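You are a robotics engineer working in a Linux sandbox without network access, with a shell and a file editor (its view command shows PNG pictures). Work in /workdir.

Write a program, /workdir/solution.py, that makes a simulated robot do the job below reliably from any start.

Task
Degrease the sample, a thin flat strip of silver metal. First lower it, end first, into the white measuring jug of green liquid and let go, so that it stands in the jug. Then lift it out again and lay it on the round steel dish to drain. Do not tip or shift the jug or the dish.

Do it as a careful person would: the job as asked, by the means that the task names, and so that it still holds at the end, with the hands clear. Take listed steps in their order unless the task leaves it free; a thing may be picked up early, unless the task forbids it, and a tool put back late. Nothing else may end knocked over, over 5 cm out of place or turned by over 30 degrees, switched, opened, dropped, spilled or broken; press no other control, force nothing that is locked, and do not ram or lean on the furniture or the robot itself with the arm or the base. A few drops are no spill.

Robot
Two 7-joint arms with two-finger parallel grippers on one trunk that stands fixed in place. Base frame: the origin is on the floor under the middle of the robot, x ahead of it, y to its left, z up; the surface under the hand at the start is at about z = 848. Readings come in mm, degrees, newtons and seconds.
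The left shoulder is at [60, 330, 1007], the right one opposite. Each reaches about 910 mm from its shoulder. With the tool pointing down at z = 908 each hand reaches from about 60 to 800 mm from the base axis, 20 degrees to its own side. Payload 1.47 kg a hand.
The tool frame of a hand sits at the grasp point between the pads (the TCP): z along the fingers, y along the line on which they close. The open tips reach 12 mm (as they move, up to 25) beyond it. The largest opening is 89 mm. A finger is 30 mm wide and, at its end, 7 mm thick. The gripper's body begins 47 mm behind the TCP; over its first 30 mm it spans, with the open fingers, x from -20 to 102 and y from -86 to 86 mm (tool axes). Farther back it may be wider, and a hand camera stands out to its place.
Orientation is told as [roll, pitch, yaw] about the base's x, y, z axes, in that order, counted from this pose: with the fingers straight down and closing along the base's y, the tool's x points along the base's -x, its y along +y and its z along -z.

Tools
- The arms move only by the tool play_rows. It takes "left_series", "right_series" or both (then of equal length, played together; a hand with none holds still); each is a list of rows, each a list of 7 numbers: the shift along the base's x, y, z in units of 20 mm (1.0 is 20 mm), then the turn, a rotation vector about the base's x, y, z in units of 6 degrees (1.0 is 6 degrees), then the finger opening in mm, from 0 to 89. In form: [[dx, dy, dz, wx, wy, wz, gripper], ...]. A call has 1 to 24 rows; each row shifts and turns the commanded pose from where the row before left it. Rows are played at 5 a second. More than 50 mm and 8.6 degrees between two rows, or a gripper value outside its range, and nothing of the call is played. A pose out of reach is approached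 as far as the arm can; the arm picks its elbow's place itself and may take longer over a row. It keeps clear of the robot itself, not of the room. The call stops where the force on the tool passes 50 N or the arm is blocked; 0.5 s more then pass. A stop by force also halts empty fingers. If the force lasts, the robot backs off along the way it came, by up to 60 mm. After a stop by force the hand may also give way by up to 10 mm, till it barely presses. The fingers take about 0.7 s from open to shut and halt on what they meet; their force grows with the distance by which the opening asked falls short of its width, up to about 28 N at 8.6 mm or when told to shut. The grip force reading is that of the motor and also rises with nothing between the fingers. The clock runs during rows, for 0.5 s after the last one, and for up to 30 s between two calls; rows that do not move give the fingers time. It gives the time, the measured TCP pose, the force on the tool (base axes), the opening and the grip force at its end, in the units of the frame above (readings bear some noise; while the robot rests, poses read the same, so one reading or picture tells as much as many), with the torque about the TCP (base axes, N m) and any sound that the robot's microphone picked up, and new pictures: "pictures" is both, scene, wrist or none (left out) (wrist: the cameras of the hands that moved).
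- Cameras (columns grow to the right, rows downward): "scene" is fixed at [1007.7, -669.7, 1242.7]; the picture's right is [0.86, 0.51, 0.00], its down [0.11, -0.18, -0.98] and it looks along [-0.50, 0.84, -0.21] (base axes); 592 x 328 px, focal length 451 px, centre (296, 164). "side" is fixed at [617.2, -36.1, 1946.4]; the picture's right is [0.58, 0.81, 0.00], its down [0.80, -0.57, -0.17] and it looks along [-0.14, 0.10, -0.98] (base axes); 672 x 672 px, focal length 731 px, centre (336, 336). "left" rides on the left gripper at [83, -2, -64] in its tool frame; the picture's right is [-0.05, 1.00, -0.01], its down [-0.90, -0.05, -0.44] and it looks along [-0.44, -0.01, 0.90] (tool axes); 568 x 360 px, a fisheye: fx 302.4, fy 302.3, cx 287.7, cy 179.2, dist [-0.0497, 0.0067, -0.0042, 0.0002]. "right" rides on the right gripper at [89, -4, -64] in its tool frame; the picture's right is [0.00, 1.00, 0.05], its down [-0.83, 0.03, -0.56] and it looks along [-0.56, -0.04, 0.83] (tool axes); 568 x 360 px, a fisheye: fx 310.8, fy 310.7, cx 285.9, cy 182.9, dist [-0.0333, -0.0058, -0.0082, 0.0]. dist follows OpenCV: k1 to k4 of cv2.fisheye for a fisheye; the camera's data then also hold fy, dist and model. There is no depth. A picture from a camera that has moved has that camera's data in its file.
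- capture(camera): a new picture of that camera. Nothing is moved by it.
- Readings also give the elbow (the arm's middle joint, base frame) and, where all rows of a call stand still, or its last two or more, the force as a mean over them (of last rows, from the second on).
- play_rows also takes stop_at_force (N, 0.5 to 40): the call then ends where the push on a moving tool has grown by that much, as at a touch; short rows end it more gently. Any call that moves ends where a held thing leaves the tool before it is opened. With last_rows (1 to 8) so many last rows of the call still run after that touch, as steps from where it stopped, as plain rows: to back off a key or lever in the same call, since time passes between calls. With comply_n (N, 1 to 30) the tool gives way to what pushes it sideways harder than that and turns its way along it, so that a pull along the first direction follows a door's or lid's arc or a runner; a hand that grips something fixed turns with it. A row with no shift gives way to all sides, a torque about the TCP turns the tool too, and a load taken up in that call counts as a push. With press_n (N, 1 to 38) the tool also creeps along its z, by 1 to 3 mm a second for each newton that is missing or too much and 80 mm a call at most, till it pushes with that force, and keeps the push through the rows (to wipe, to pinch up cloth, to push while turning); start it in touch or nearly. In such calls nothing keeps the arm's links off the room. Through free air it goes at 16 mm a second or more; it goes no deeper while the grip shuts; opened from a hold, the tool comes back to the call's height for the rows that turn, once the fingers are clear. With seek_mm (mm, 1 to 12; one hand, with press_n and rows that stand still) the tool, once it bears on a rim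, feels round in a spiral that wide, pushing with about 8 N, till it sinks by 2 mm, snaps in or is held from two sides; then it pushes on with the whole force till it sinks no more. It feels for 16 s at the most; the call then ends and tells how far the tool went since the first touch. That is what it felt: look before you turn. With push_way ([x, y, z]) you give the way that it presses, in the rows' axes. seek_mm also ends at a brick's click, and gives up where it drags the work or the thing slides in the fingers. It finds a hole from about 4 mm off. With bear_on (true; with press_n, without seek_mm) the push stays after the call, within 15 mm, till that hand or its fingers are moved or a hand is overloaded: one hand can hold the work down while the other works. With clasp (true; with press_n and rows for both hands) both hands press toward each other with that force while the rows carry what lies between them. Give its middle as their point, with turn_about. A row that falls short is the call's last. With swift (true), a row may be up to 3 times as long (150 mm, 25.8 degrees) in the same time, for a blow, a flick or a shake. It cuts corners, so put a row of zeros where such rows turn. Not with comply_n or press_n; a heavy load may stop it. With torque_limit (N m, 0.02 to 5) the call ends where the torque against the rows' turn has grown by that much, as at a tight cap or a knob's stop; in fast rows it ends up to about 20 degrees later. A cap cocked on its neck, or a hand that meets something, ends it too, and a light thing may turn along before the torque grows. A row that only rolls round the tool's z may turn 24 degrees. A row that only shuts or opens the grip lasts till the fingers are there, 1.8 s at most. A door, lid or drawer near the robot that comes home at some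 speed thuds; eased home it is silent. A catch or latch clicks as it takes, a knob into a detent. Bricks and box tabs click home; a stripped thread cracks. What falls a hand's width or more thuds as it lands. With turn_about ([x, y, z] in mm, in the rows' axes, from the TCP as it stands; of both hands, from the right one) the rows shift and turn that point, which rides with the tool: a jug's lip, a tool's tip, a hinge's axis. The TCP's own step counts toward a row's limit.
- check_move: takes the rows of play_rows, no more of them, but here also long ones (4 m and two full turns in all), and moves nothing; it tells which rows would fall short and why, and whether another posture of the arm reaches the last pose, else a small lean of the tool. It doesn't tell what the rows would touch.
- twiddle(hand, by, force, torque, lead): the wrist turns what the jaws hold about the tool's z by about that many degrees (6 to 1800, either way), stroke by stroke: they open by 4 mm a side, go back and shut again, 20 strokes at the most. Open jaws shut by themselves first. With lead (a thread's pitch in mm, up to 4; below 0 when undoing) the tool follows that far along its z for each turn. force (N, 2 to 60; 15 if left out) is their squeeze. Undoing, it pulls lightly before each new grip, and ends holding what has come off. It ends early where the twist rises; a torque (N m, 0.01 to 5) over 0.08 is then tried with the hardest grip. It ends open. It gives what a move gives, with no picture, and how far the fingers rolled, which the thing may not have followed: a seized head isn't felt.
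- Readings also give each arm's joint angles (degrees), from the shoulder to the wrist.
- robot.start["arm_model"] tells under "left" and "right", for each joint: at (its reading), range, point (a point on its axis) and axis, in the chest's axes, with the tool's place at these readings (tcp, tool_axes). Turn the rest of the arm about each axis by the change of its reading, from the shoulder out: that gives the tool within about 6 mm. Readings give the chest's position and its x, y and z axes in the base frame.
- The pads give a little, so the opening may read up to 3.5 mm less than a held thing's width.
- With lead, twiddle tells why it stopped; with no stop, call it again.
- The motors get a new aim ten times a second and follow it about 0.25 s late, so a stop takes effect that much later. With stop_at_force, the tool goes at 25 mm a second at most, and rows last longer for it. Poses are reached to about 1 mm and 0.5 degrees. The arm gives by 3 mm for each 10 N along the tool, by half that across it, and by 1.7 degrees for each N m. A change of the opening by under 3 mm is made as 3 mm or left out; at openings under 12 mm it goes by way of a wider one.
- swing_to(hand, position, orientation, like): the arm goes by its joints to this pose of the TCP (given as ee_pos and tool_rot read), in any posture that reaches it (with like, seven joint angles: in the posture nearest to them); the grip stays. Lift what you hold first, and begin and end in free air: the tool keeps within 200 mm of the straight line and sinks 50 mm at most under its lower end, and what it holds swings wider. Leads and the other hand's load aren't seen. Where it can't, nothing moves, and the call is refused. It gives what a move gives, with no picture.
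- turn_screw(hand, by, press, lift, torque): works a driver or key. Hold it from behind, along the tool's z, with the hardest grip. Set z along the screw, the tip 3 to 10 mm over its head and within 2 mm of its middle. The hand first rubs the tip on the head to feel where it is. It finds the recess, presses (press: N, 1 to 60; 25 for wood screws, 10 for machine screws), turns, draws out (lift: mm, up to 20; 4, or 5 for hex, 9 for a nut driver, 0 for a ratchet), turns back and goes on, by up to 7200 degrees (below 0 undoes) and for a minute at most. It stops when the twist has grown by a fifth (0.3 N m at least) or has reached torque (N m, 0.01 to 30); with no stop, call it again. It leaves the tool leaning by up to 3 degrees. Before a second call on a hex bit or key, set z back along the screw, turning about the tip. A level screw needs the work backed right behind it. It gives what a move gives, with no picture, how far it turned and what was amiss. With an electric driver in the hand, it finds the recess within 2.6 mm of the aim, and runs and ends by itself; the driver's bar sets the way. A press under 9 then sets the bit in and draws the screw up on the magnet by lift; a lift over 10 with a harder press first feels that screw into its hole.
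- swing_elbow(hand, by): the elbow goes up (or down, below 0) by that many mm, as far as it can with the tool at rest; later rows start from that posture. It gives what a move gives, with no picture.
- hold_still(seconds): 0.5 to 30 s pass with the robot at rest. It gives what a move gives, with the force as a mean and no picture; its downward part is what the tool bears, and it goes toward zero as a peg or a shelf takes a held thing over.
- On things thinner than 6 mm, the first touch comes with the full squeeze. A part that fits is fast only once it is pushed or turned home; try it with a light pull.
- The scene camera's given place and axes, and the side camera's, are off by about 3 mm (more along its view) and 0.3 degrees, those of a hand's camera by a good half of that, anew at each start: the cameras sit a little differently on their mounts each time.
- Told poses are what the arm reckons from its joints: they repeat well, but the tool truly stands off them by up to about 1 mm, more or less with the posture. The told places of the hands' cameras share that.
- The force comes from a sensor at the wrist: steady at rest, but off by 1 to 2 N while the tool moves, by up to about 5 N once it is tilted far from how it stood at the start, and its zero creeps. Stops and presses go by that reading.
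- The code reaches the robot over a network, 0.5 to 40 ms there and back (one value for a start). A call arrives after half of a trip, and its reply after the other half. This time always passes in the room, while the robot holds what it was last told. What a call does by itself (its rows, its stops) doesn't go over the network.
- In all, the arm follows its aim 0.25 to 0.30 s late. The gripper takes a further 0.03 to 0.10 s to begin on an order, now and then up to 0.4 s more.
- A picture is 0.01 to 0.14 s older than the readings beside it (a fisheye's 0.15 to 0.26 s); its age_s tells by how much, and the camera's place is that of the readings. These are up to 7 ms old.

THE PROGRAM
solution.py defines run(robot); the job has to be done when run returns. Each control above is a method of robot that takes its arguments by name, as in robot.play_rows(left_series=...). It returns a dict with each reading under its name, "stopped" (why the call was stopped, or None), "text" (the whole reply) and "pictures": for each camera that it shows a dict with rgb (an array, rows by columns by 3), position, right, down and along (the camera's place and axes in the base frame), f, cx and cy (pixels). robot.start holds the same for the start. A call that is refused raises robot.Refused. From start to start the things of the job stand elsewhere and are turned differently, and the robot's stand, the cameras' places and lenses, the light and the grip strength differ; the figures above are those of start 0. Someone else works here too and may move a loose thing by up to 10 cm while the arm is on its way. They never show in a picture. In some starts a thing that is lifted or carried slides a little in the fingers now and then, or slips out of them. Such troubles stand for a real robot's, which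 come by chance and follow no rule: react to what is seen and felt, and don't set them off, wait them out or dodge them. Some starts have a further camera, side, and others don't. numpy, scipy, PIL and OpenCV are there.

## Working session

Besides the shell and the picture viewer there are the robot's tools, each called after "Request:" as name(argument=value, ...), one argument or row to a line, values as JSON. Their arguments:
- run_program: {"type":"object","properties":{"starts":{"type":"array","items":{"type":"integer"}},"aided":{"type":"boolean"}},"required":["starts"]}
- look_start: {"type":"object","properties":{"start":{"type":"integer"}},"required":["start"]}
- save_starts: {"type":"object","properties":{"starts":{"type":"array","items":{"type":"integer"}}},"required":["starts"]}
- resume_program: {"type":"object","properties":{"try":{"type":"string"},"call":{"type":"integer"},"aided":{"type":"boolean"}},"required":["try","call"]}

Start 0 reads:
time: 0.0
left_ee_pos: [280.3, 156.0, 1279.0]
left_tool_rot: [0.0, 0.0, 0.0]
left_wrist_force: [0.0, 0.0, 0.0]
left_ft_torque: [0.0, 0.0, 0.0]
left_grip_width: 89.0
left_finger_force: 0.1
left_joint angles: [55.3, -22.9, -10.0, 84.6, -4.4, 117.9, -135.9]
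left_elbow: [30.1, 389.8, 1296.9]
right_ee_pos: [352.4, -171.0, 1252.2]
right_tool_rot: [0.0, 0.0, 0.1]
right_wrist_force: [0.0, 0.0, 0.0]
right_ft_torque: [0.0, 0.0, 0.0]
right_grip_width: 89.0
right_finger_force: 0.1
right_joint angles: [69.0, -20.0, -27.3, 85.3, -9.8, 112.3, -140.7]
right_elbow: [61.9, -391.0, 1298.0]
chest position: [0.0, -0.1, 1007.2]
chest axes: [[1.0, 0.0003, 0.0], [-0.0003, 1.0, 0.0], [0.0, 0.0, 1.0]]
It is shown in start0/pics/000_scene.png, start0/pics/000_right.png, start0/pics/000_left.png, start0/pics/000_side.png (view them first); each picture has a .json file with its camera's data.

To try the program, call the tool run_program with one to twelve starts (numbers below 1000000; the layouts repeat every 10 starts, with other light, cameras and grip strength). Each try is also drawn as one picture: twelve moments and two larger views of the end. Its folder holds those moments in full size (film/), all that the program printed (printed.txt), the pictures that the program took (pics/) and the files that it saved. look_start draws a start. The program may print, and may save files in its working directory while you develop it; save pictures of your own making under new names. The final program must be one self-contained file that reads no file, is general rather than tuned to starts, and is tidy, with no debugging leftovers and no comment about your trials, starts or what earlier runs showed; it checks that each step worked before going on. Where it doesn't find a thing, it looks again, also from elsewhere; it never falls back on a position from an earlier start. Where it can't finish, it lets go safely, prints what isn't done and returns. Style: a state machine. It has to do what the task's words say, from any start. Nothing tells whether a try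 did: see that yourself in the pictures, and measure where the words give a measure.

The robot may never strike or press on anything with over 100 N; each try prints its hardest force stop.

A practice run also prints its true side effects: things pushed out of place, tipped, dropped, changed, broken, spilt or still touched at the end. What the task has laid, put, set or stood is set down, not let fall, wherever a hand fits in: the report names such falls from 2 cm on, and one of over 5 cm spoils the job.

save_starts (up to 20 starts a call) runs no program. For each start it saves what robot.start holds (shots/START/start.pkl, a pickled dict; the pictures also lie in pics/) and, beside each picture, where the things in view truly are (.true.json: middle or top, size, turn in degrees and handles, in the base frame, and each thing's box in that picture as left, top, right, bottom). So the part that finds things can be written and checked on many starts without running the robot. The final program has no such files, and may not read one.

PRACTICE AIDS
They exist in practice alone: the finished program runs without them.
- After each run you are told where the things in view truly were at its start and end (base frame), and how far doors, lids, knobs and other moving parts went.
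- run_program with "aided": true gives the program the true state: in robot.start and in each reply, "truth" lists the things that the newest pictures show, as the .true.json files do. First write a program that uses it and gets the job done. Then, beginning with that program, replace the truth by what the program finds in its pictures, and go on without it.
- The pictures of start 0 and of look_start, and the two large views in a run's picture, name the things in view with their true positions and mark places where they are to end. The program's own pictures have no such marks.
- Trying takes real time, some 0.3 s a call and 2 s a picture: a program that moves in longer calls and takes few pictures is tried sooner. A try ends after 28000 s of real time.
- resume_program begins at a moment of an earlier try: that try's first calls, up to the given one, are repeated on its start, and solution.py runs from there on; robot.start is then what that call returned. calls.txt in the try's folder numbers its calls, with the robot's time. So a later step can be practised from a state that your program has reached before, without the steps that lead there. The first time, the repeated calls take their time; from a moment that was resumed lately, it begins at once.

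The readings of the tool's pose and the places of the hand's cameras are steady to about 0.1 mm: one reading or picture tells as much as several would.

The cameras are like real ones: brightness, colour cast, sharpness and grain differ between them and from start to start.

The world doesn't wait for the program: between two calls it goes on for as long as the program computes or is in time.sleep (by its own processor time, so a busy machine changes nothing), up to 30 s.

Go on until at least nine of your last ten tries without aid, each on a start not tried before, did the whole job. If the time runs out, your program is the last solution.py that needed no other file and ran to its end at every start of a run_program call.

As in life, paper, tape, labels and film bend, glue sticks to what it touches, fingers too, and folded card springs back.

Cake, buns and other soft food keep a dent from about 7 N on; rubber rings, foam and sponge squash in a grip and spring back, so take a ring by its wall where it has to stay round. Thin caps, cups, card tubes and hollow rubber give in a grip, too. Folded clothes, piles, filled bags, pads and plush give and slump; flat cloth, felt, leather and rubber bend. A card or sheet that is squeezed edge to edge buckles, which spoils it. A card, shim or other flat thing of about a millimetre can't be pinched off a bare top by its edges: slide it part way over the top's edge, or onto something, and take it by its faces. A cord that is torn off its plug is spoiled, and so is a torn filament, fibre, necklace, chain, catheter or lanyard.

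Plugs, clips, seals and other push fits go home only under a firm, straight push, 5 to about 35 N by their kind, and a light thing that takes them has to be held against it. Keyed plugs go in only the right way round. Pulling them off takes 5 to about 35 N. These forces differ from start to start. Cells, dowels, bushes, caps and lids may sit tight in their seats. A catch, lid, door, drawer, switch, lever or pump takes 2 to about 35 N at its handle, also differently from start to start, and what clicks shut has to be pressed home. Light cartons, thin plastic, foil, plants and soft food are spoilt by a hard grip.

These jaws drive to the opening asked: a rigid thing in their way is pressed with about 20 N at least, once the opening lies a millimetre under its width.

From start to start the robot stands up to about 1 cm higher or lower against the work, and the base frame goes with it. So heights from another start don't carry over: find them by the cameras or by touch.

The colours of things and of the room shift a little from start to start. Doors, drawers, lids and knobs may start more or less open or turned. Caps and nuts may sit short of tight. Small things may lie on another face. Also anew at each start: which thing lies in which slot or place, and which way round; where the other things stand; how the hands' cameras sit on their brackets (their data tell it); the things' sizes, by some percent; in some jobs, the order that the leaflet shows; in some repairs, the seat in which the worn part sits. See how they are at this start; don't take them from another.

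```bash
cd /workdir; ls -R . | head -50; cat start0/pics/*.json; nproc; python3 -V
```

```text
.:
pics
start0

./pics:

./start0:
pics

./start0/pics:
000_left.json
000_left.png
000_right.json
000_right.png
000_scene.json
000_scene.png
000_side.json
000_side.png
{"position": [196.5, 154.1, 1344.2], "right": [0.0515, 0.9987, 0.0101], "down": [0.8952, -0.0506, 0.4428], "along": [0.4427, -0.0137, -0.8966], "f": 302.4, "cx": 287.7, "cy": 179.2, "fy": 302.3, "dist": [-0.0497, 0.0067, -0.0042, 0.0002], "model": "fisheye", "age_s": 0.238}{"position": [264.5, -175.2, 1315.8], "right": [-0.0053, 0.9986, -0.0512], "down": [0.8282, 0.0331, 0.5595], "along": [0.5604, -0.0394, -0.8273], "f": 310.8, "cx": 285.9, "cy": 182.9, "fy": 310.7, "dist": [-0.0333, -0.0058, -0.0082, 0.0], "model": "fisheye", "age_s": 0.229}{"position": [1007.7, -669.7, 1242.7], "right": [0.8605, 0.5095, 0.0], "down": [0.1056, -0.1783, -0.9783], "along": [-0.4984, 0.8418, -0.2072], "f": 450.6, "cx": 296.0, "cy": 164.0, "age_s": 0.11}{"position": [617.2, -36.1, 1946.4], "right": [0.5794, 0.815, 0.0], "down": [0.8025, -0.5705, -0.1747], "along": [-0.1424, 0.1012, -0.9846], "f": 731.2, "cx": 336.0, "cy": 336.0, "age_s": 0.105}2
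Python 3.13.15
```

View /workdir/start0/pics/000_scene.png

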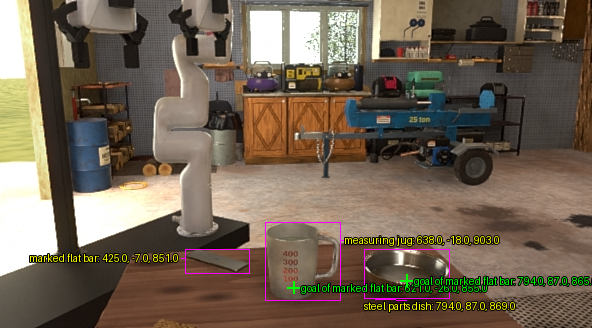

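View /workdir/start0/pics/000_right.png

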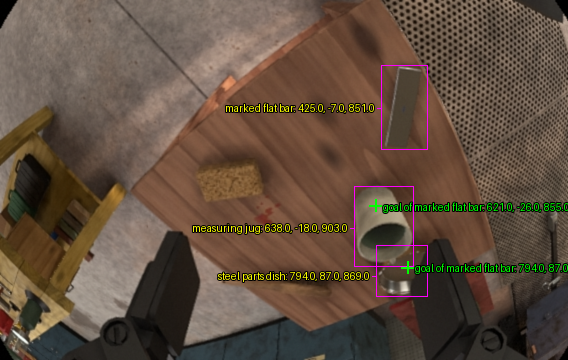

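View /workdir/start0/pics/000_left.png

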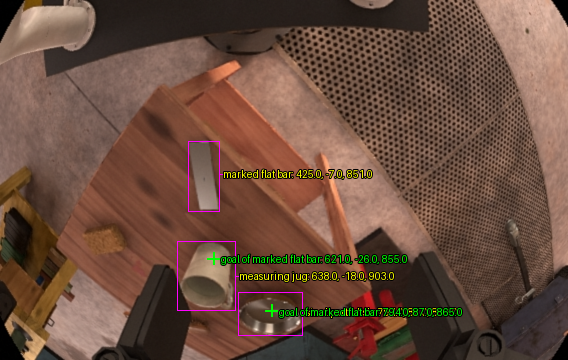

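View /workdir/start0/pics/000_side.png

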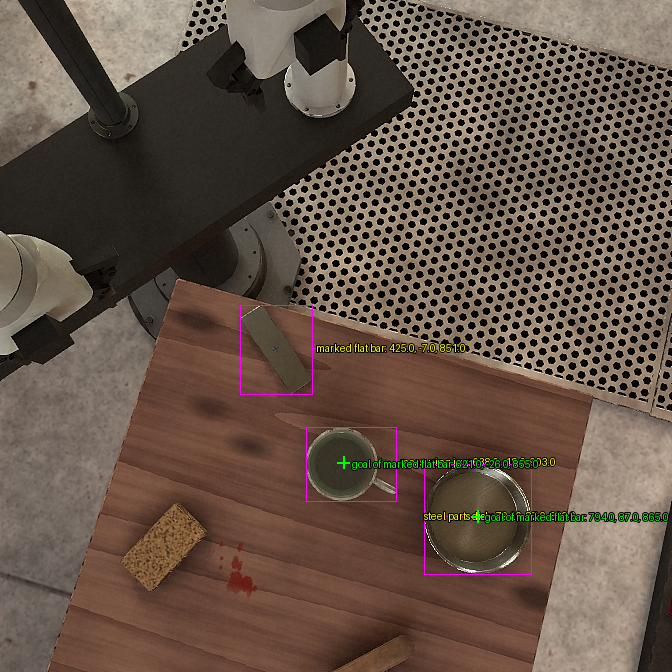

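Request:
save_starts(
  starts=[0,1,2,3,4,5,6,7,8,9,10,11,12,13,14,15,16,17,18,19],
)

```text
shots/0: start.pkl, pics/000_scene.true.json, pics/000_right.true.json, pics/000_left.true.json, pics/000_side.true.json
shots/1: start.pkl, pics/000_scene.true.json, pics/000_right.true.json, pics/000_left.true.json, pics/000_side.true.json
shots/2: start.pkl, pics/000_scene.true.json, pics/000_right.true.json, pics/000_left.true.json, pics/000_side.true.json
shots/3: start.pkl, pics/000_scene.true.json, pics/000_right.true.json, pics/000_left.true.json, pics/000_side.true.json
shots/4: start.pkl, pics/000_scene.true.json, pics/000_right.true.json, pics/000_left.true.json, pics/000_side.true.json
shots/5: start.pkl, pics/000_scene.true.json, pics/000_right.true.json, pics/000_left.true.json, pics/000_side.true.json
shots/6: start.pkl, pics/000_scene.true.json, pics/000_right.true.json, pics/000_left.true.json, pics/000_side.true.json
shots/7: start.pkl, pics/000_scene.true.json, pics/000_right.true.json, pics/000_left.true.json, pics/000_side.true.json
shots/8: start.pkl, pics/000_scene.true.json, pics/000_right.true.json, pics/000_left.true.json, pics/000_side.true.json
shots/9: start.pkl, pics/000_scene.true.json, pics/000_right.true.json, pics/000_left.true.json, pics/000_side.true.json
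shots/10: start.pkl, pics/000_scene.true.json, pics/000_right.true.json, pics/000_left.true.json, pics/000_side.true.json
shots/11: start.pkl, pics/000_scene.true.json, pics/000_right.true.json, pics/000_left.true.json, pics/000_side.true.json
shots/12: start.pkl, pics/000_scene.true.json, pics/000_right.true.json, pics/000_left.true.json, pics/000_side.true.json
shots/13: start.pkl, pics/000_scene.true.json, pics/000_right.true.json, pics/000_left.true.json, pics/000_side.true.json
shots/14: start.pkl, pics/000_scene.true.json, pics/000_right.true.json, pics/000_left.true.json, pics/000_side.true.json
shots/15: start.pkl, pics/000_scene.true.json, pics/000_right.true.json, pics/000_left.true.json, pics/000_side.true.json
shots/16: start.pkl, pics/000_scene.true.json, pics/000_right.true.json, pics/000_left.true.json, pics/000_side.true.json
shots/17: start.pkl, pics/000_scene.true.json, pics/000_right.true.json, pics/000_left.true.json, pics/000_side.true.json
shots/18: start.pkl, pics/000_scene.true.json, pics/000_right.true.json, pics/000_left.true.json, pics/000_side.true.json
shots/19: start.pkl, pics/000_scene.true.json, pics/000_right.true.json, pics/000_left.true.json, pics/000_side.true.json
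```

```bash
cd /workdir; ls shots/0 shots/0/pics; cat shots/0/pics/000_side.true.json; python3 -c "
import pickle,json
s=pickle.load(open('shots/0/start.pkl','rb'))
for k,v in s.items():
    if k=='pictures':
        for c,p in v.items(): print(c,{a:(b if a!='rgb' else b.shape) for a,b in p.items()})
    else: print(repr(k),v)
for i in range(20):
    s=pickle.load(open(f'shots/{i}/start.pkl','rb'))
    print(i,list(s['pictures']),s['left_ee_pos'],s['right_ee_pos'],s['left_tool_rot'],s['right_tool_rot'],s['chest position'])
    t=json.load(open(f'shots/{i}/pics/000_side.true.json'))
    print('   ',t)
"; pip list 2>/dev/null
```

```text
shots/0:
pics
start.pkl

shots/0/pics:
000_left.json
000_left.png
000_left.true.json
000_right.json
000_right.png
000_right.true.json
000_scene.json
000_scene.png
000_scene.true.json
000_side.json
000_side.png
000_side.true.json
{"time_s": 0.0, "things": [{"name": "marked flat bar", "centre": [425.0, -7.0, 851.0], "size": [140.0, 40.0, 6.0], "yaw": -1.0, "tilt": 0, "foot_top_z": [848.0, 854.0], "box": [240, 305, 312, 394]}, {"name": "measuring jug", "centre": [638.0, -18.0, 903.0], "size": [132.0, 96.0, 110.0], "yaw": 27.0, "tilt": 0, "foot_top_z": [848.0, 958.0], "box": [306, 427, 396, 501]}, {"name": "steel parts dish", "centre": [794.0, 87.0, 869.0], "size": [150.0, 146.0, 42.0], "yaw": 111.0, "tilt": 0, "foot_top_z": [848.0, 890.0], "box": [424, 464, 531, 574]}]}'stopped' None
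'text' time: 0.0
left_ee_pos: [280.3, 156.0, 1279.0]
left_tool_rot: [0.0, 0.0, 0.0]
left_wrist_force: [0.0, 0.0, 0.0]
left_ft_torque: [0.0, 0.0, 0.0]
left_grip_width: 89.0
left_finger_force: 0.1
left_joint angles: [55.3, -22.9, -10.0, 84.6, -4.4, 117.9, -135.9]
left_elbow: [30.1, 389.8, 1296.9]
right_ee_pos: [352.4, -171.0, 1252.2]
right_tool_rot: [0.0, 0.0, 0.1]
right_wrist_force: [0.0, 0.0, 0.0]
right_ft_torque: [0.0, 0.0, 0.0]
right_grip_width: 89.0
right_finger_force: 0.1
right_joint angles: [69.0, -20.0, -27.3, 85.3, -9.8, 112.3, -140.7]
right_elbow: [61.9, -391.0, 1298.0]
chest position: [0.0, -0.1, 1007.2]
chest axes: [[1.0, 0.0003, 0.0], [-0.0003, 1.0, 0.0], [0.0, 0.0, 1.0]]
'time' 0.0
'left_ee_pos' [280.3, 156.0, 1279.0]
'left_tool_rot' [0.0, 0.0, 0.0]
'left_wrist_force' [0.0, 0.0, 0.0]
'left_ft_torque' [0.0, 0.0, 0.0]
'left_grip_width' 89.0
'left_finger_force' 0.1
'left_joint angles' [55.3, -22.9, -10.0, 84.6, -4.4, 117.9, -135.9]
'left_elbow' [30.1, 389.8, 1296.9]
'right_ee_pos' [352.4, -171.0, 1252.2]
'right_tool_rot' [0.0, 0.0, 0.1]
'right_wrist_force' [0.0, 0.0, 0.0]
'right_ft_torque' [0.0, 0.0, 0.0]
'right_grip_width' 89.0
'right_finger_force' 0.1
'right_joint angles' [69.0, -20.0, -27.3, 85.3, -9.8, 112.3, -140.7]
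'right_elbow' [61.9, -391.0, 1298.0]
'chest position' [0.0, -0.1, 1007.2]
'chest axes' [[1.0, 0.0003, 0.0], [-0.0003, 1.0, 0.0], [0.0, 0.0, 1.0]]
scene {'position': array([1007.7, -669.7, 1242.7]), 'right': array([0.8605, 0.5095, 0.    ]), 'down': array([ 0.1056, -0.1783, -0.9783]), 'along': array([-0.4984,  0.8418, -0.2072]), 'f': 450.6, 'cx': 296.0, 'cy': 164.0, 'age_s': 0.11, 'rgb': (328, 592, 3)}
right {'position': array([ 264.5, -175.2, 1315.8]), 'right': array([-0.0053,  0.9986, -0.0512]), 'down': array([0.8282, 0.0331, 0.5595]), 'along': array([ 0.5604, -0.0394, -0.8273]), 'f': 310.8, 'cx': 285.9, 'cy': 182.9, 'fy': 310.7, 'dist': array([-0.0333, -0.0058, -0.0082,  0.    ]), 'model': 'fisheye', 'age_s': 0.229, 'rgb': (360, 568, 3)}
left {'position': array([ 196.5,  154.1, 1344.2]), 'right': array([0.0515, 0.9987, 0.0101]), 'down': array([ 0.8952, -0.0506,  0.4428]), 'along': array([ 0.4427, -0.0137, -0.8966]), 'f': 302.4, 'cx': 287.7, 'cy': 179.2, 'fy': 302.3, 'dist': array([-0.0497,  0.0067, -0.0042,  0.0002]), 'model': 'fisheye', 'age_s': 0.238, 'rgb': (360, 568, 3)}
side {'position': array([ 617.2,  -36.1, 1946.4]), 'right': array([0.5794, 0.815 , 0.    ]), 'down': array([ 0.8025, -0.5705, -0.1747]), 'along': array([-0.1424,  0.1012, -0.9846]), 'f': 731.2, 'cx': 336.0, 'cy': 336.0, 'age_s': 0.105, 'rgb': (672, 672, 3)}
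'arm_model' {'left': {'at': [55.32, -22.86, -10.0, 84.58, -4.37, 117.89, -135.95], 'range': [[-175.0, 175.0], [-116.0, 118.0], [-175.0, 175.0], [-3.0, 181.0], [-175.0, 175.0], [-95.0, 178.0], [-175.0, 175.0]], 'point': [[60.0, 330.0, 0.0], [60.0, 330.0, 0.0], [-4.8, 423.6, 270.0], [29.8, 389.6, 290.1], [225.5, 208.6, 518.6], [225.5, 208.6, 518.6], [280.2, 155.7, 421.6]], 'axis': [[0.0, 0.0, -1.0], [0.8223, 0.569, 0.0], [0.221, -0.3194, -0.9215], [0.7188, 0.6919, -0.0674], [-0.6353, 0.6144, -0.4679], [0.6952, 0.7188, -0.0001], [-0.0001, 0.0002, 1.0]], 'slides': [False, False, False, False, False, False, False], 'tcp': [280.2, 155.7, 271.9], 'tool_axes': [[-1.0, -0.0002, -0.0001], [-0.0002, 1.0, -0.0002], [0.0001, -0.0002, -1.0]]}, 'right': {'at': [68.97, -20.03, -27.34, 85.32, -9.79, 112.32, -140.73], 'range': [[-175.0, 175.0], [-116.0, 118.0], [-175.0, 175.0], [-3.0, 181.0], [-175.0, 175.0], [-95.0, 178.0], [-175.0, 175.0]], 'point': [[60.0, -330.0, 0.0], [60.0, -330.0, 0.0], [24.0, -423.7, 275.3], [62.2, -391.4, 291.3], [293.3, -219.3, 492.0], [293.3, -219.3, 492.0], [352.1, -171.1, 395.0]], 'axis': [[0.0, 0.0, 1.0], [-0.9334, 0.3589, 0.0], [-0.1229, -0.3196, 0.9395], [-0.6742, 0.7216, 0.1573], [0.7158, 0.586, 0.3798], [-0.6335, 0.7738, 0.0], [0.0, 0.0, -1.0]], 'slides': [False, False, False, False, False, False, False], 'tcp': [352.1, -171.1, 245.2], 'tool_axes': [[-1.0, -0.0006, 0.0], [-0.0006, 1.0, 0.0], [0.0, 0.0, -1.0]]}}
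0 ['scene', 'right', 'left', 'side'] [280.3, 156.0, 1279.0] [352.4, -171.0, 1252.2] [0.0, 0.0, 0.0] [0.0, 0.0, 0.1] [0.0, -0.1, 1007.2]
    {'time_s': 0.0, 'things': [{'name': 'marked flat bar', 'centre': [425.0, -7.0, 851.0], 'size': [140.0, 40.0, 6.0], 'yaw': -1.0, 'tilt': 0, 'foot_top_z': [848.0, 854.0], 'box': [240, 305, 312, 394]}, {'name': 'measuring jug', 'centre': [638.0, -18.0, 903.0], 'size': [132.0, 96.0, 110.0], 'yaw': 27.0, 'tilt': 0, 'foot_top_z': [848.0, 958.0], 'box': [306, 427, 396, 501]}, {'name': 'steel parts dish', 'centre': [794.0, 87.0, 869.0], 'size': [150.0, 146.0, 42.0], 'yaw': 111.0, 'tilt': 0, 'foot_top_z': [848.0, 890.0], 'box': [424, 464, 531, 574]}]}
1 ['scene', 'right', 'left', 'side'] [366.0, 140.2, 1237.5] [335.4, -202.2, 1251.6] [0.0, 0.0, 0.0] [0.0, 0.0, 0.0] [0.0, 0.1, 1006.9]
    {'time_s': 0.0, 'things': [{'name': 'marked flat bar', 'centre': [389.0, -45.0, 854.0], 'size': [140.0, 40.0, 6.0], 'yaw': 72.0, 'tilt': 0, 'foot_top_z': [851.0, 857.0], 'box': [206, 299, 317, 352]}, {'name': 'measuring jug', 'centre': [614.0, -153.0, 906.0], 'size': [132.0, 96.0, 110.0], 'yaw': 3.0, 'tilt': 0, 'foot_top_z': [851.0, 961.0], 'box': [220, 454, 309, 562]}, {'name': 'steel parts dish', 'centre': [748.0, 98.0, 872.0], 'size': [150.0, 146.0, 42.0], 'yaw': -62.0, 'tilt': 0, 'foot_top_z': [851.0, 893.0], 'box': [453, 436, 579, 564]}]}
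2 ['scene', 'right', 'left', 'side'] [343.3, 188.5, 1209.7] [311.2, -74.4, 1268.1] [0.0, 0.0, 0.0] [0.0, -0.2, 0.1] [0.0, -0.1, 1007.1]
    {'time_s': 0.0, 'things': [{'name': 'marked flat bar', 'centre': [357.0, -94.0, 855.0], 'size': [140.0, 40.0, 6.0], 'yaw': 26.0, 'tilt': 0, 'foot_top_z': [852.0, 858.0], 'box': [338, 225, 414, 324]}, {'name': 'measuring jug', 'centre': [721.0, 56.0, 908.0], 'size': [132.0, 96.0, 110.0], 'yaw': -26.0, 'tilt': 0, 'foot_top_z': [852.0, 963.0], 'box': [133, 473, 248, 561]}, {'name': 'steel parts dish', 'centre': [575.0, 172.0, 873.0], 'size': [150.0, 146.0, 42.0], 'yaw': -21.0, 'tilt': 0, 'foot_top_z': [852.0, 894.0], 'box': [288, 472, 414, 601]}]}
3 ['scene', 'right', 'left', 'side'] [384.7, 76.7, 1180.0] [330.2, -209.9, 1216.7] [0.0, -0.1, 0.1] [0.0, 0.1, 0.1] [0.0, -0.1, 1007.0]
    {'time_s': 0.0, 'things': [{'name': 'marked flat bar', 'centre': [443.0, -157.0, 857.0], 'size': [140.0, 40.0, 6.0], 'yaw': -42.0, 'tilt': 0, 'foot_top_z': [854.0, 860.0], 'box': [247, 298, 281, 376]}, {'name': 'measuring jug', 'centre': [799.0, -232.0, 909.0], 'size': [132.0, 96.0, 110.0], 'yaw': -35.0, 'tilt': 0, 'foot_top_z': [854.0, 964.0], 'box': [310, 494, 372, 580]}, {'name': 'steel parts dish', 'centre': [626.0, -108.0, 875.0], 'size': [150.0, 146.0, 42.0], 'yaw': -77.0, 'tilt': 0, 'foot_top_z': [854.0, 896.0], 'box': [300, 361, 387, 448]}]}
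4 ['scene', 'right', 'left', 'side'] [307.0, 91.3, 1273.5] [338.2, -197.0, 1232.7] [0.0, 0.0, 0.0] [0.1, -0.2, 0.0] [0.1, -0.1, 1007.0]
    {'time_s': 0.0, 'things': [{'name': 'marked flat bar', 'centre': [536.0, -274.0, 853.0], 'size': [140.0, 40.0, 6.0], 'yaw': 52.0, 'tilt': 0, 'foot_top_z': [850.0, 856.0], 'box': [259, 217, 285, 289]}, {'name': 'measuring jug', 'centre': [842.0, -142.0, 905.0], 'size': [132.0, 96.0, 110.0], 'yaw': 35.0, 'tilt': 0, 'foot_top_z': [850.0, 960.0], 'box': [123, 356, 196, 444]}, {'name': 'steel parts dish', 'centre': [833.0, 115.0, 871.0], 'size': [150.0, 146.0, 42.0], 'yaw': -155.0, 'tilt': 0, 'foot_top_z': [850.0, 892.0], 'box': [207, 486, 307, 590]}]}
5 ['scene', 'right', 'left', 'side'] [304.0, 101.2, 1269.3] [336.4, -200.2, 1202.2] [0.0, 0.0, 0.1] [0.0, 0.0, 0.1] [0.0, -0.2, 1006.9]
    {'time_s': 0.0, 'things': [{'name': 'marked flat bar', 'centre': [601.0, -205.0, 851.0], 'size': [140.0, 40.0, 6.0], 'yaw': -53.0, 'tilt': 0, 'foot_top_z': [848.0, 854.0], 'box': [229, 365, 292, 443]}, {'name': 'measuring jug', 'centre': [729.0, 66.0, 903.0], 'size': [132.0, 96.0, 110.0], 'yaw': 48.0, 'tilt': 0, 'foot_top_z': [848.0, 958.0], 'box': [397, 384, 474, 445]}, {'name': 'steel parts dish', 'centre': [852.0, -44.0, 869.0], 'size': [150.0, 146.0, 42.0], 'yaw': 177.0, 'tilt': 0, 'foot_top_z': [848.0, 890.0], 'box': [352, 466, 442, 559]}]}
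6 ['scene', 'right', 'left', 'side'] [458.1, 64.0, 1198.6] [340.8, -192.7, 1225.7] [0.0, 0.1, 0.0] [-0.1, 0.0, 0.0] [0.1, 0.0, 1006.8]
    {'time_s': 0.0, 'things': [{'name': 'marked flat bar', 'centre': [422.0, -134.0, 852.0], 'size': [140.0, 40.0, 6.0], 'yaw': -147.0, 'tilt': 0, 'foot_top_z': [849.0, 855.0], 'box': [350, 229, 374, 305]}, {'name': 'measuring jug', 'centre': [645.0, -226.0, 904.0], 'size': [132.0, 96.0, 110.0], 'yaw': -51.0, 'tilt': 0, 'foot_top_z': [849.0, 959.0], 'box': [195, 292, 279, 366]}, {'name': 'steel parts dish', 'centre': [853.0, -7.0, 870.0], 'size': [150.0, 146.0, 42.0], 'yaw': -33.0, 'tilt': 0, 'foot_top_z': [849.0, 891.0], 'box': [231, 475, 334, 581]}]}
7 ['scene', 'right', 'left', 'side'] [368.1, 133.6, 1170.9] [367.7, -135.0, 1213.5] [0.0, 0.0, 0.0] [0.0, 0.0, 0.0] [0.1, -0.1, 1007.1]
    {'time_s': 0.0, 'things': [{'name': 'marked flat bar', 'centre': [482.0, -85.0, 849.0], 'size': [140.0, 40.0, 6.0], 'yaw': 175.0, 'tilt': 0, 'foot_top_z': [846.0, 852.0], 'box': [283, 253, 386, 313]}, {'name': 'measuring jug', 'centre': [650.0, -162.0, 901.0], 'size': [132.0, 96.0, 110.0], 'yaw': -125.0, 'tilt': 0, 'foot_top_z': [846.0, 956.0], 'box': [148, 220, 231, 326]}, {'name': 'steel parts dish', 'centre': [740.0, 180.0, 867.0], 'size': [150.0, 146.0, 42.0], 'yaw': -174.0, 'tilt': 0, 'foot_top_z': [846.0, 888.0], 'box': [183, 481, 303, 605]}, {'name': 'sanding block', 'centre': [553.0, -254.0, 861.0], 'size': [110.0, 62.0, 30.0], 'yaw': -92.0, 'tilt': 0, 'foot_top_z': [846.0, 876.0], 'box': [202, 155, 273, 243]}]}
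8 ['scene', 'right', 'left', 'side'] [282.7, 150.3, 1283.1] [373.5, -115.7, 1194.5] [-0.1, 0.0, -0.1] [0.0, 0.0, -0.1] [0.0, -0.1, 1007.2]
    {'time_s': 0.0, 'things': [{'name': 'marked flat bar', 'centre': [732.0, 144.0, 861.0], 'size': [140.0, 40.0, 6.0], 'yaw': -151.0, 'tilt': 0, 'foot_top_z': [858.0, 864.0], 'box': [250, 441, 312, 528]}, {'name': 'measuring jug', 'centre': [788.0, -86.0, 914.0], 'size': [132.0, 96.0, 110.0], 'yaw': 143.0, 'tilt': 0, 'foot_top_z': [858.0, 969.0], 'box': [129, 341, 218, 409]}, {'name': 'steel parts dish', 'centre': [606.0, 11.0, 879.0], 'size': [150.0, 146.0, 42.0], 'yaw': -49.0, 'tilt': 0, 'foot_top_z': [858.0, 900.0], 'box': [259, 331, 347, 416]}]}
9 ['scene', 'right', 'left', 'side'] [349.8, 176.9, 1189.3] [375.3, -111.5, 1212.2] [-0.1, 0.1, -0.1] [0.1, 0.0, 0.1] [0.0, 0.2, 1007.1]
    {'time_s': 0.0, 'things': [{'name': 'marked flat bar', 'centre': [508.0, -116.0, 849.0], 'size': [140.0, 40.0, 6.0], 'yaw': -145.0, 'tilt': 0, 'foot_top_z': [846.0, 852.0], 'box': [227, 221, 277, 301]}, {'name': 'measuring jug', 'centre': [614.0, 33.0, 901.0], 'size': [132.0, 96.0, 110.0], 'yaw': -24.0, 'tilt': 0, 'foot_top_z': [846.0, 956.0], 'box': [208, 306, 296, 387]}, {'name': 'steel parts dish', 'centre': [736.0, 262.0, 867.0], 'size': [150.0, 146.0, 42.0], 'yaw': 0.0, 'tilt': 0, 'foot_top_z': [846.0, 888.0], 'box': [229, 473, 336, 579]}, {'name': 'sanding block', 'centre': [609.0, -182.0, 861.0], 'size': [110.0, 62.0, 30.0], 'yaw': -95.0, 'tilt': 0, 'foot_top_z': [846.0, 876.0], 'box': [143, 226, 212, 301]}]}
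10 ['scene', 'right', 'left', 'side'] [293.5, 128.4, 1268.0] [370.6, -125.2, 1218.7] [-0.1, 0.0, 0.2] [0.0, 0.0, 0.1] [-0.1, -0.0, 1006.9]
    {'time_s': 0.0, 'things': [{'name': 'marked flat bar', 'centre': [425.0, -7.0, 851.0], 'size': [140.0, 40.0, 6.0], 'yaw': -1.0, 'tilt': 0, 'foot_top_z': [848.0, 854.0], 'box': [280, 258, 320, 335]}, {'name': 'measuring jug', 'centre': [638.0, -18.0, 903.0], 'size': [132.0, 96.0, 110.0], 'yaw': 27.0, 'tilt': 0, 'foot_top_z': [848.0, 958.0], 'box': [226, 359, 288, 445]}, {'name': 'steel parts dish', 'centre': [794.0, 87.0, 869.0], 'size': [150.0, 146.0, 42.0], 'yaw': 111.0, 'tilt': 0, 'foot_top_z': [848.0, 890.0], 'box': [259, 470, 355, 570]}, {'name': 'sanding block', 'centre': [570.0, -299.0, 863.0], 'size': [110.0, 62.0, 30.0], 'yaw': -78.0, 'tilt': 0, 'foot_top_z': [848.0, 878.0], 'box': [80, 320, 151, 359]}]}
11 ['scene', 'right', 'left', 'side'] [374.7, 113.4, 1239.3] [338.3, -197.6, 1196.2] [0.0, 0.0, 0.0] [0.0, 0.0, 0.0] [-0.0, -0.2, 1006.8]
    {'time_s': 0.0, 'things': [{'name': 'marked flat bar', 'centre': [389.0, -45.0, 854.0], 'size': [140.0, 40.0, 6.0], 'yaw': 72.0, 'tilt': 0, 'foot_top_z': [851.0, 857.0], 'box': [309, 253, 389, 317]}, {'name': 'measuring jug', 'centre': [614.0, -153.0, 906.0], 'size': [132.0, 96.0, 110.0], 'yaw': 3.0, 'tilt': 0, 'foot_top_z': [851.0, 961.0], 'box': [195, 318, 264, 412]}, {'name': 'steel parts dish', 'centre': [748.0, 98.0, 872.0], 'size': [150.0, 146.0, 42.0], 'yaw': -62.0, 'tilt': 0, 'foot_top_z': [851.0, 893.0], 'box': [301, 467, 407, 577]}, {'name': 'sanding block', 'centre': [596.0, -283.0, 866.0], 'size': [110.0, 62.0, 30.0], 'yaw': -94.0, 'tilt': 0, 'foot_top_z': [851.0, 881.0], 'box': [123, 310, 199, 375]}]}
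12 ['scene', 'right', 'left', 'side'] [343.8, 187.9, 1182.0] [305.4, -97.7, 1255.2] [0.1, 0.0, 0.1] [0.0, 0.0, 0.0] [-0.1, 0.0, 1007.0]
    {'time_s': 0.0, 'things': [{'name': 'marked flat bar', 'centre': [357.0, -94.0, 855.0], 'size': [140.0, 40.0, 6.0], 'yaw': 26.0, 'tilt': 0, 'foot_top_z': [852.0, 858.0], 'box': [334, 224, 416, 291]}, {'name': 'measuring jug', 'centre': [721.0, 56.0, 908.0], 'size': [132.0, 96.0, 110.0], 'yaw': -26.0, 'tilt': 0, 'foot_top_z': [852.0, 963.0], 'box': [115, 352, 205, 416]}, {'name': 'steel parts dish', 'centre': [575.0, 172.0, 873.0], 'size': [150.0, 146.0, 42.0], 'yaw': -21.0, 'tilt': 0, 'foot_top_z': [852.0, 894.0], 'box': [218, 391, 313, 486]}]}
13 ['scene', 'right', 'left', 'side'] [317.5, 43.5, 1154.4] [295.7, -256.7, 1246.1] [0.0, 0.1, 0.1] [-0.1, 0.0, 0.0] [0.0, 0.0, 1007.0]
    {'time_s': 0.0, 'things': [{'name': 'marked flat bar', 'centre': [443.0, -157.0, 857.0], 'size': [140.0, 40.0, 6.0], 'yaw': -42.0, 'tilt': 0, 'foot_top_z': [854.0, 860.0], 'box': [334, 316, 431, 372]}, {'name': 'measuring jug', 'centre': [799.0, -232.0, 909.0], 'size': [132.0, 96.0, 110.0], 'yaw': -35.0, 'tilt': 0, 'foot_top_z': [854.0, 964.0], 'box': [163, 490, 263, 571]}, {'name': 'steel parts dish', 'centre': [626.0, -108.0, 875.0], 'size': [150.0, 146.0, 42.0], 'yaw': -77.0, 'tilt': 0, 'foot_top_z': [854.0, 896.0], 'box': [304, 411, 415, 522]}]}
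14 ['scene', 'right', 'left', 'side'] [369.3, 131.8, 1183.8] [317.7, -228.7, 1227.0] [0.0, 0.0, 0.1] [0.0, 0.0, 0.0] [-0.1, 0.1, 1007.0]
    {'time_s': 0.0, 'things': [{'name': 'marked flat bar', 'centre': [536.0, -274.0, 853.0], 'size': [140.0, 40.0, 6.0], 'yaw': 52.0, 'tilt': 0, 'foot_top_z': [850.0, 856.0], 'box': [186, 276, 259, 347]}, {'name': 'measuring jug', 'centre': [842.0, -142.0, 905.0], 'size': [132.0, 96.0, 110.0], 'yaw': 35.0, 'tilt': 0, 'foot_top_z': [850.0, 960.0], 'box': [233, 462, 298, 546]}, {'name': 'steel parts dish', 'centre': [833.0, 115.0, 871.0], 'size': [150.0, 146.0, 42.0], 'yaw': -155.0, 'tilt': 0, 'foot_top_z': [850.0, 892.0], 'box': [392, 466, 488, 566]}]}
15 ['scene', 'right', 'left', 'side'] [374.0, 116.8, 1228.7] [358.5, -157.7, 1191.8] [0.0, 0.1, 0.1] [0.0, 0.0, 0.1] [-0.1, -0.1, 1007.1]
    {'time_s': 0.0, 'things': [{'name': 'marked flat bar', 'centre': [601.0, -205.0, 851.0], 'size': [140.0, 40.0, 6.0], 'yaw': -53.0, 'tilt': 0, 'foot_top_z': [848.0, 854.0], 'box': [220, 346, 290, 428]}, {'name': 'measuring jug', 'centre': [729.0, 66.0, 903.0], 'size': [132.0, 96.0, 110.0], 'yaw': 48.0, 'tilt': 0, 'foot_top_z': [848.0, 958.0], 'box': [402, 362, 485, 431]}, {'name': 'steel parts dish', 'centre': [852.0, -44.0, 869.0], 'size': [150.0, 146.0, 42.0], 'yaw': 177.0, 'tilt': 0, 'foot_top_z': [848.0, 890.0], 'box': [352, 454, 450, 556]}]}
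16 ['scene', 'right', 'left', 'side'] [384.6, 74.0, 1203.3] [320.4, -224.8, 1180.9] [0.0, 0.0, 0.0] [0.0, 0.0, 0.0] [0.1, 0.0, 1006.9]
    {'time_s': 0.0, 'things': [{'name': 'marked flat bar', 'centre': [422.0, -134.0, 852.0], 'size': [140.0, 40.0, 6.0], 'yaw': -147.0, 'tilt': 0, 'foot_top_z': [849.0, 855.0], 'box': [291, 238, 345, 309]}, {'name': 'measuring jug', 'centre': [645.0, -226.0, 904.0], 'size': [132.0, 96.0, 110.0], 'yaw': -51.0, 'tilt': 0, 'foot_top_z': [849.0, 959.0], 'box': [216, 337, 288, 404]}, {'name': 'steel parts dish', 'centre': [853.0, -7.0, 870.0], 'size': [150.0, 146.0, 42.0], 'yaw': -33.0, 'tilt': 0, 'foot_top_z': [849.0, 891.0], 'box': [331, 470, 425, 568]}]}
17 ['scene', 'right', 'left', 'side'] [370.5, 126.7, 1209.7] [297.6, -118.4, 1268.3] [-0.1, 0.0, -0.1] [0.0, 0.0, 0.0] [0.0, -0.1, 1007.1]
    {'time_s': 0.0, 'things': [{'name': 'marked flat bar', 'centre': [482.0, -85.0, 849.0], 'size': [140.0, 40.0, 6.0], 'yaw': 175.0, 'tilt': 0, 'foot_top_z': [846.0, 852.0], 'box': [305, 304, 408, 348]}, {'name': 'measuring jug', 'centre': [650.0, -162.0, 901.0], 'size': [132.0, 96.0, 110.0], 'yaw': -125.0, 'tilt': 0, 'foot_top_z': [846.0, 956.0], 'box': [175, 240, 254, 346]}, {'name': 'steel parts dish', 'centre': [740.0, 180.0, 867.0], 'size': [150.0, 146.0, 42.0], 'yaw': -174.0, 'tilt': 0, 'foot_top_z': [846.0, 888.0], 'box': [154, 499, 279, 628]}]}
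18 ['scene', 'right', 'left', 'side'] [339.8, 194.0, 1188.8] [307.5, -89.8, 1266.1] [0.1, 0.0, 0.0] [0.0, -0.1, 0.0] [0.1, 0.1, 1007.1]
    {'time_s': 0.0, 'things': [{'name': 'marked flat bar', 'centre': [732.0, 144.0, 861.0], 'size': [140.0, 40.0, 6.0], 'yaw': -151.0, 'tilt': 0, 'foot_top_z': [858.0, 864.0], 'box': [262, 472, 346, 573]}, {'name': 'measuring jug', 'centre': [788.0, -86.0, 914.0], 'size': [132.0, 96.0, 110.0], 'yaw': 143.0, 'tilt': 0, 'foot_top_z': [858.0, 969.0], 'box': [137, 339, 242, 415]}, {'name': 'steel parts dish', 'centre': [606.0, 11.0, 879.0], 'size': [150.0, 146.0, 42.0], 'yaw': -49.0, 'tilt': 0, 'foot_top_z': [858.0, 900.0], 'box': [293, 340, 402, 449]}, {'name': 'wire brush', 'centre': [581.0, 180.0, 879.0], 'size': [266.0, 30.0, 40.0], 'yaw': -161.0, 'tilt': 0, 'foot_top_z': [858.0, 899.0], 'handles': [[653.0, 204.0, 891.0]], 'box': [340, 430, 489, 576]}]}
19 ['scene', 'right', 'left', 'side'] [336.3, 200.5, 1203.9] [381.9, -86.3, 1184.2] [0.1, 0.0, 0.1] [0.0, 0.0, 0.0] [0.1, 0.2, 1006.9]
    {'time_s': 0.0, 'things': [{'name': 'marked flat bar', 'centre': [508.0, -116.0, 849.0], 'size': [140.0, 40.0, 6.0], 'yaw': -145.0, 'tilt': 0, 'foot_top_z': [846.0, 852.0], 'box': [310, 483, 408, 601]}, {'name': 'measuring jug', 'centre': [614.0, 33.0, 901.0], 'size': [132.0, 96.0, 110.0], 'yaw': -24.0, 'tilt': 0, 'foot_top_z': [846.0, 956.0], 'box': [350, 341, 468, 430]}, {'name': 'steel parts dish', 'centre': [736.0, 262.0, 867.0], 'size': [150.0, 146.0, 42.0], 'yaw': 0.0, 'tilt': 0, 'foot_top_z': [846.0, 888.0], 'box': [379, 113, 506, 237]}, {'name': 'sanding block', 'centre': [609.0, -182.0, 861.0], 'size': [110.0, 62.0, 30.0], 'yaw': -95.0, 'tilt': 0, 'foot_top_z': [846.0, 876.0], 'box': [422, 517, 499, 626]}]}
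```

```bash
cd /workdir; mkdir -p dev; cat > dev/sheet.py <<'E'
import sys, cv2, numpy as np
def sheet(files, out, cols, scale=1.0):
    ims=[cv2.imread(f) if isinstance(f,str) else f for f in files]
    ims=[cv2.resize(i,None,fx=scale,fy=scale,interpolation=cv2.INTER_AREA if scale<1 else cv2.INTER_CUBIC) for i in ims]
    h=max(i.shape[0] for i in ims); w=max(i.shape[1] for i in ims)
    rows=(len(ims)+cols-1)//cols
    S=np.zeros((rows*h,cols*w,3),np.uint8)
    for k,i in enumerate(ims):
        S[k//cols*h:k//cols*h+i.shape[0],k%cols*w:k%cols*w+i.shape[1]]=i
    cv2.imwrite(out,S)
if __name__=='__main__':
    sheet(sys.argv[4:],sys.argv[1],int(sys.argv[2]),float(sys.argv[3]))
E
python3 dev/sheet.py dev/a.png 4 0.7 shots/{1,2,3,4,5,6,7,8,9,10,11,19}/pics/000_side.png
python3 dev/sheet.py dev/b.png 3 1 shots/{1,2,3,4,5,6,7,8,9,10,11,19}/pics/000_scene.png
python3 dev/sheet.py dev/c.png 3 1 shots/{1,2,3,4,5,6,7,8,9,10,11,19}/pics/000_right.png
```

```text
(no output)
```

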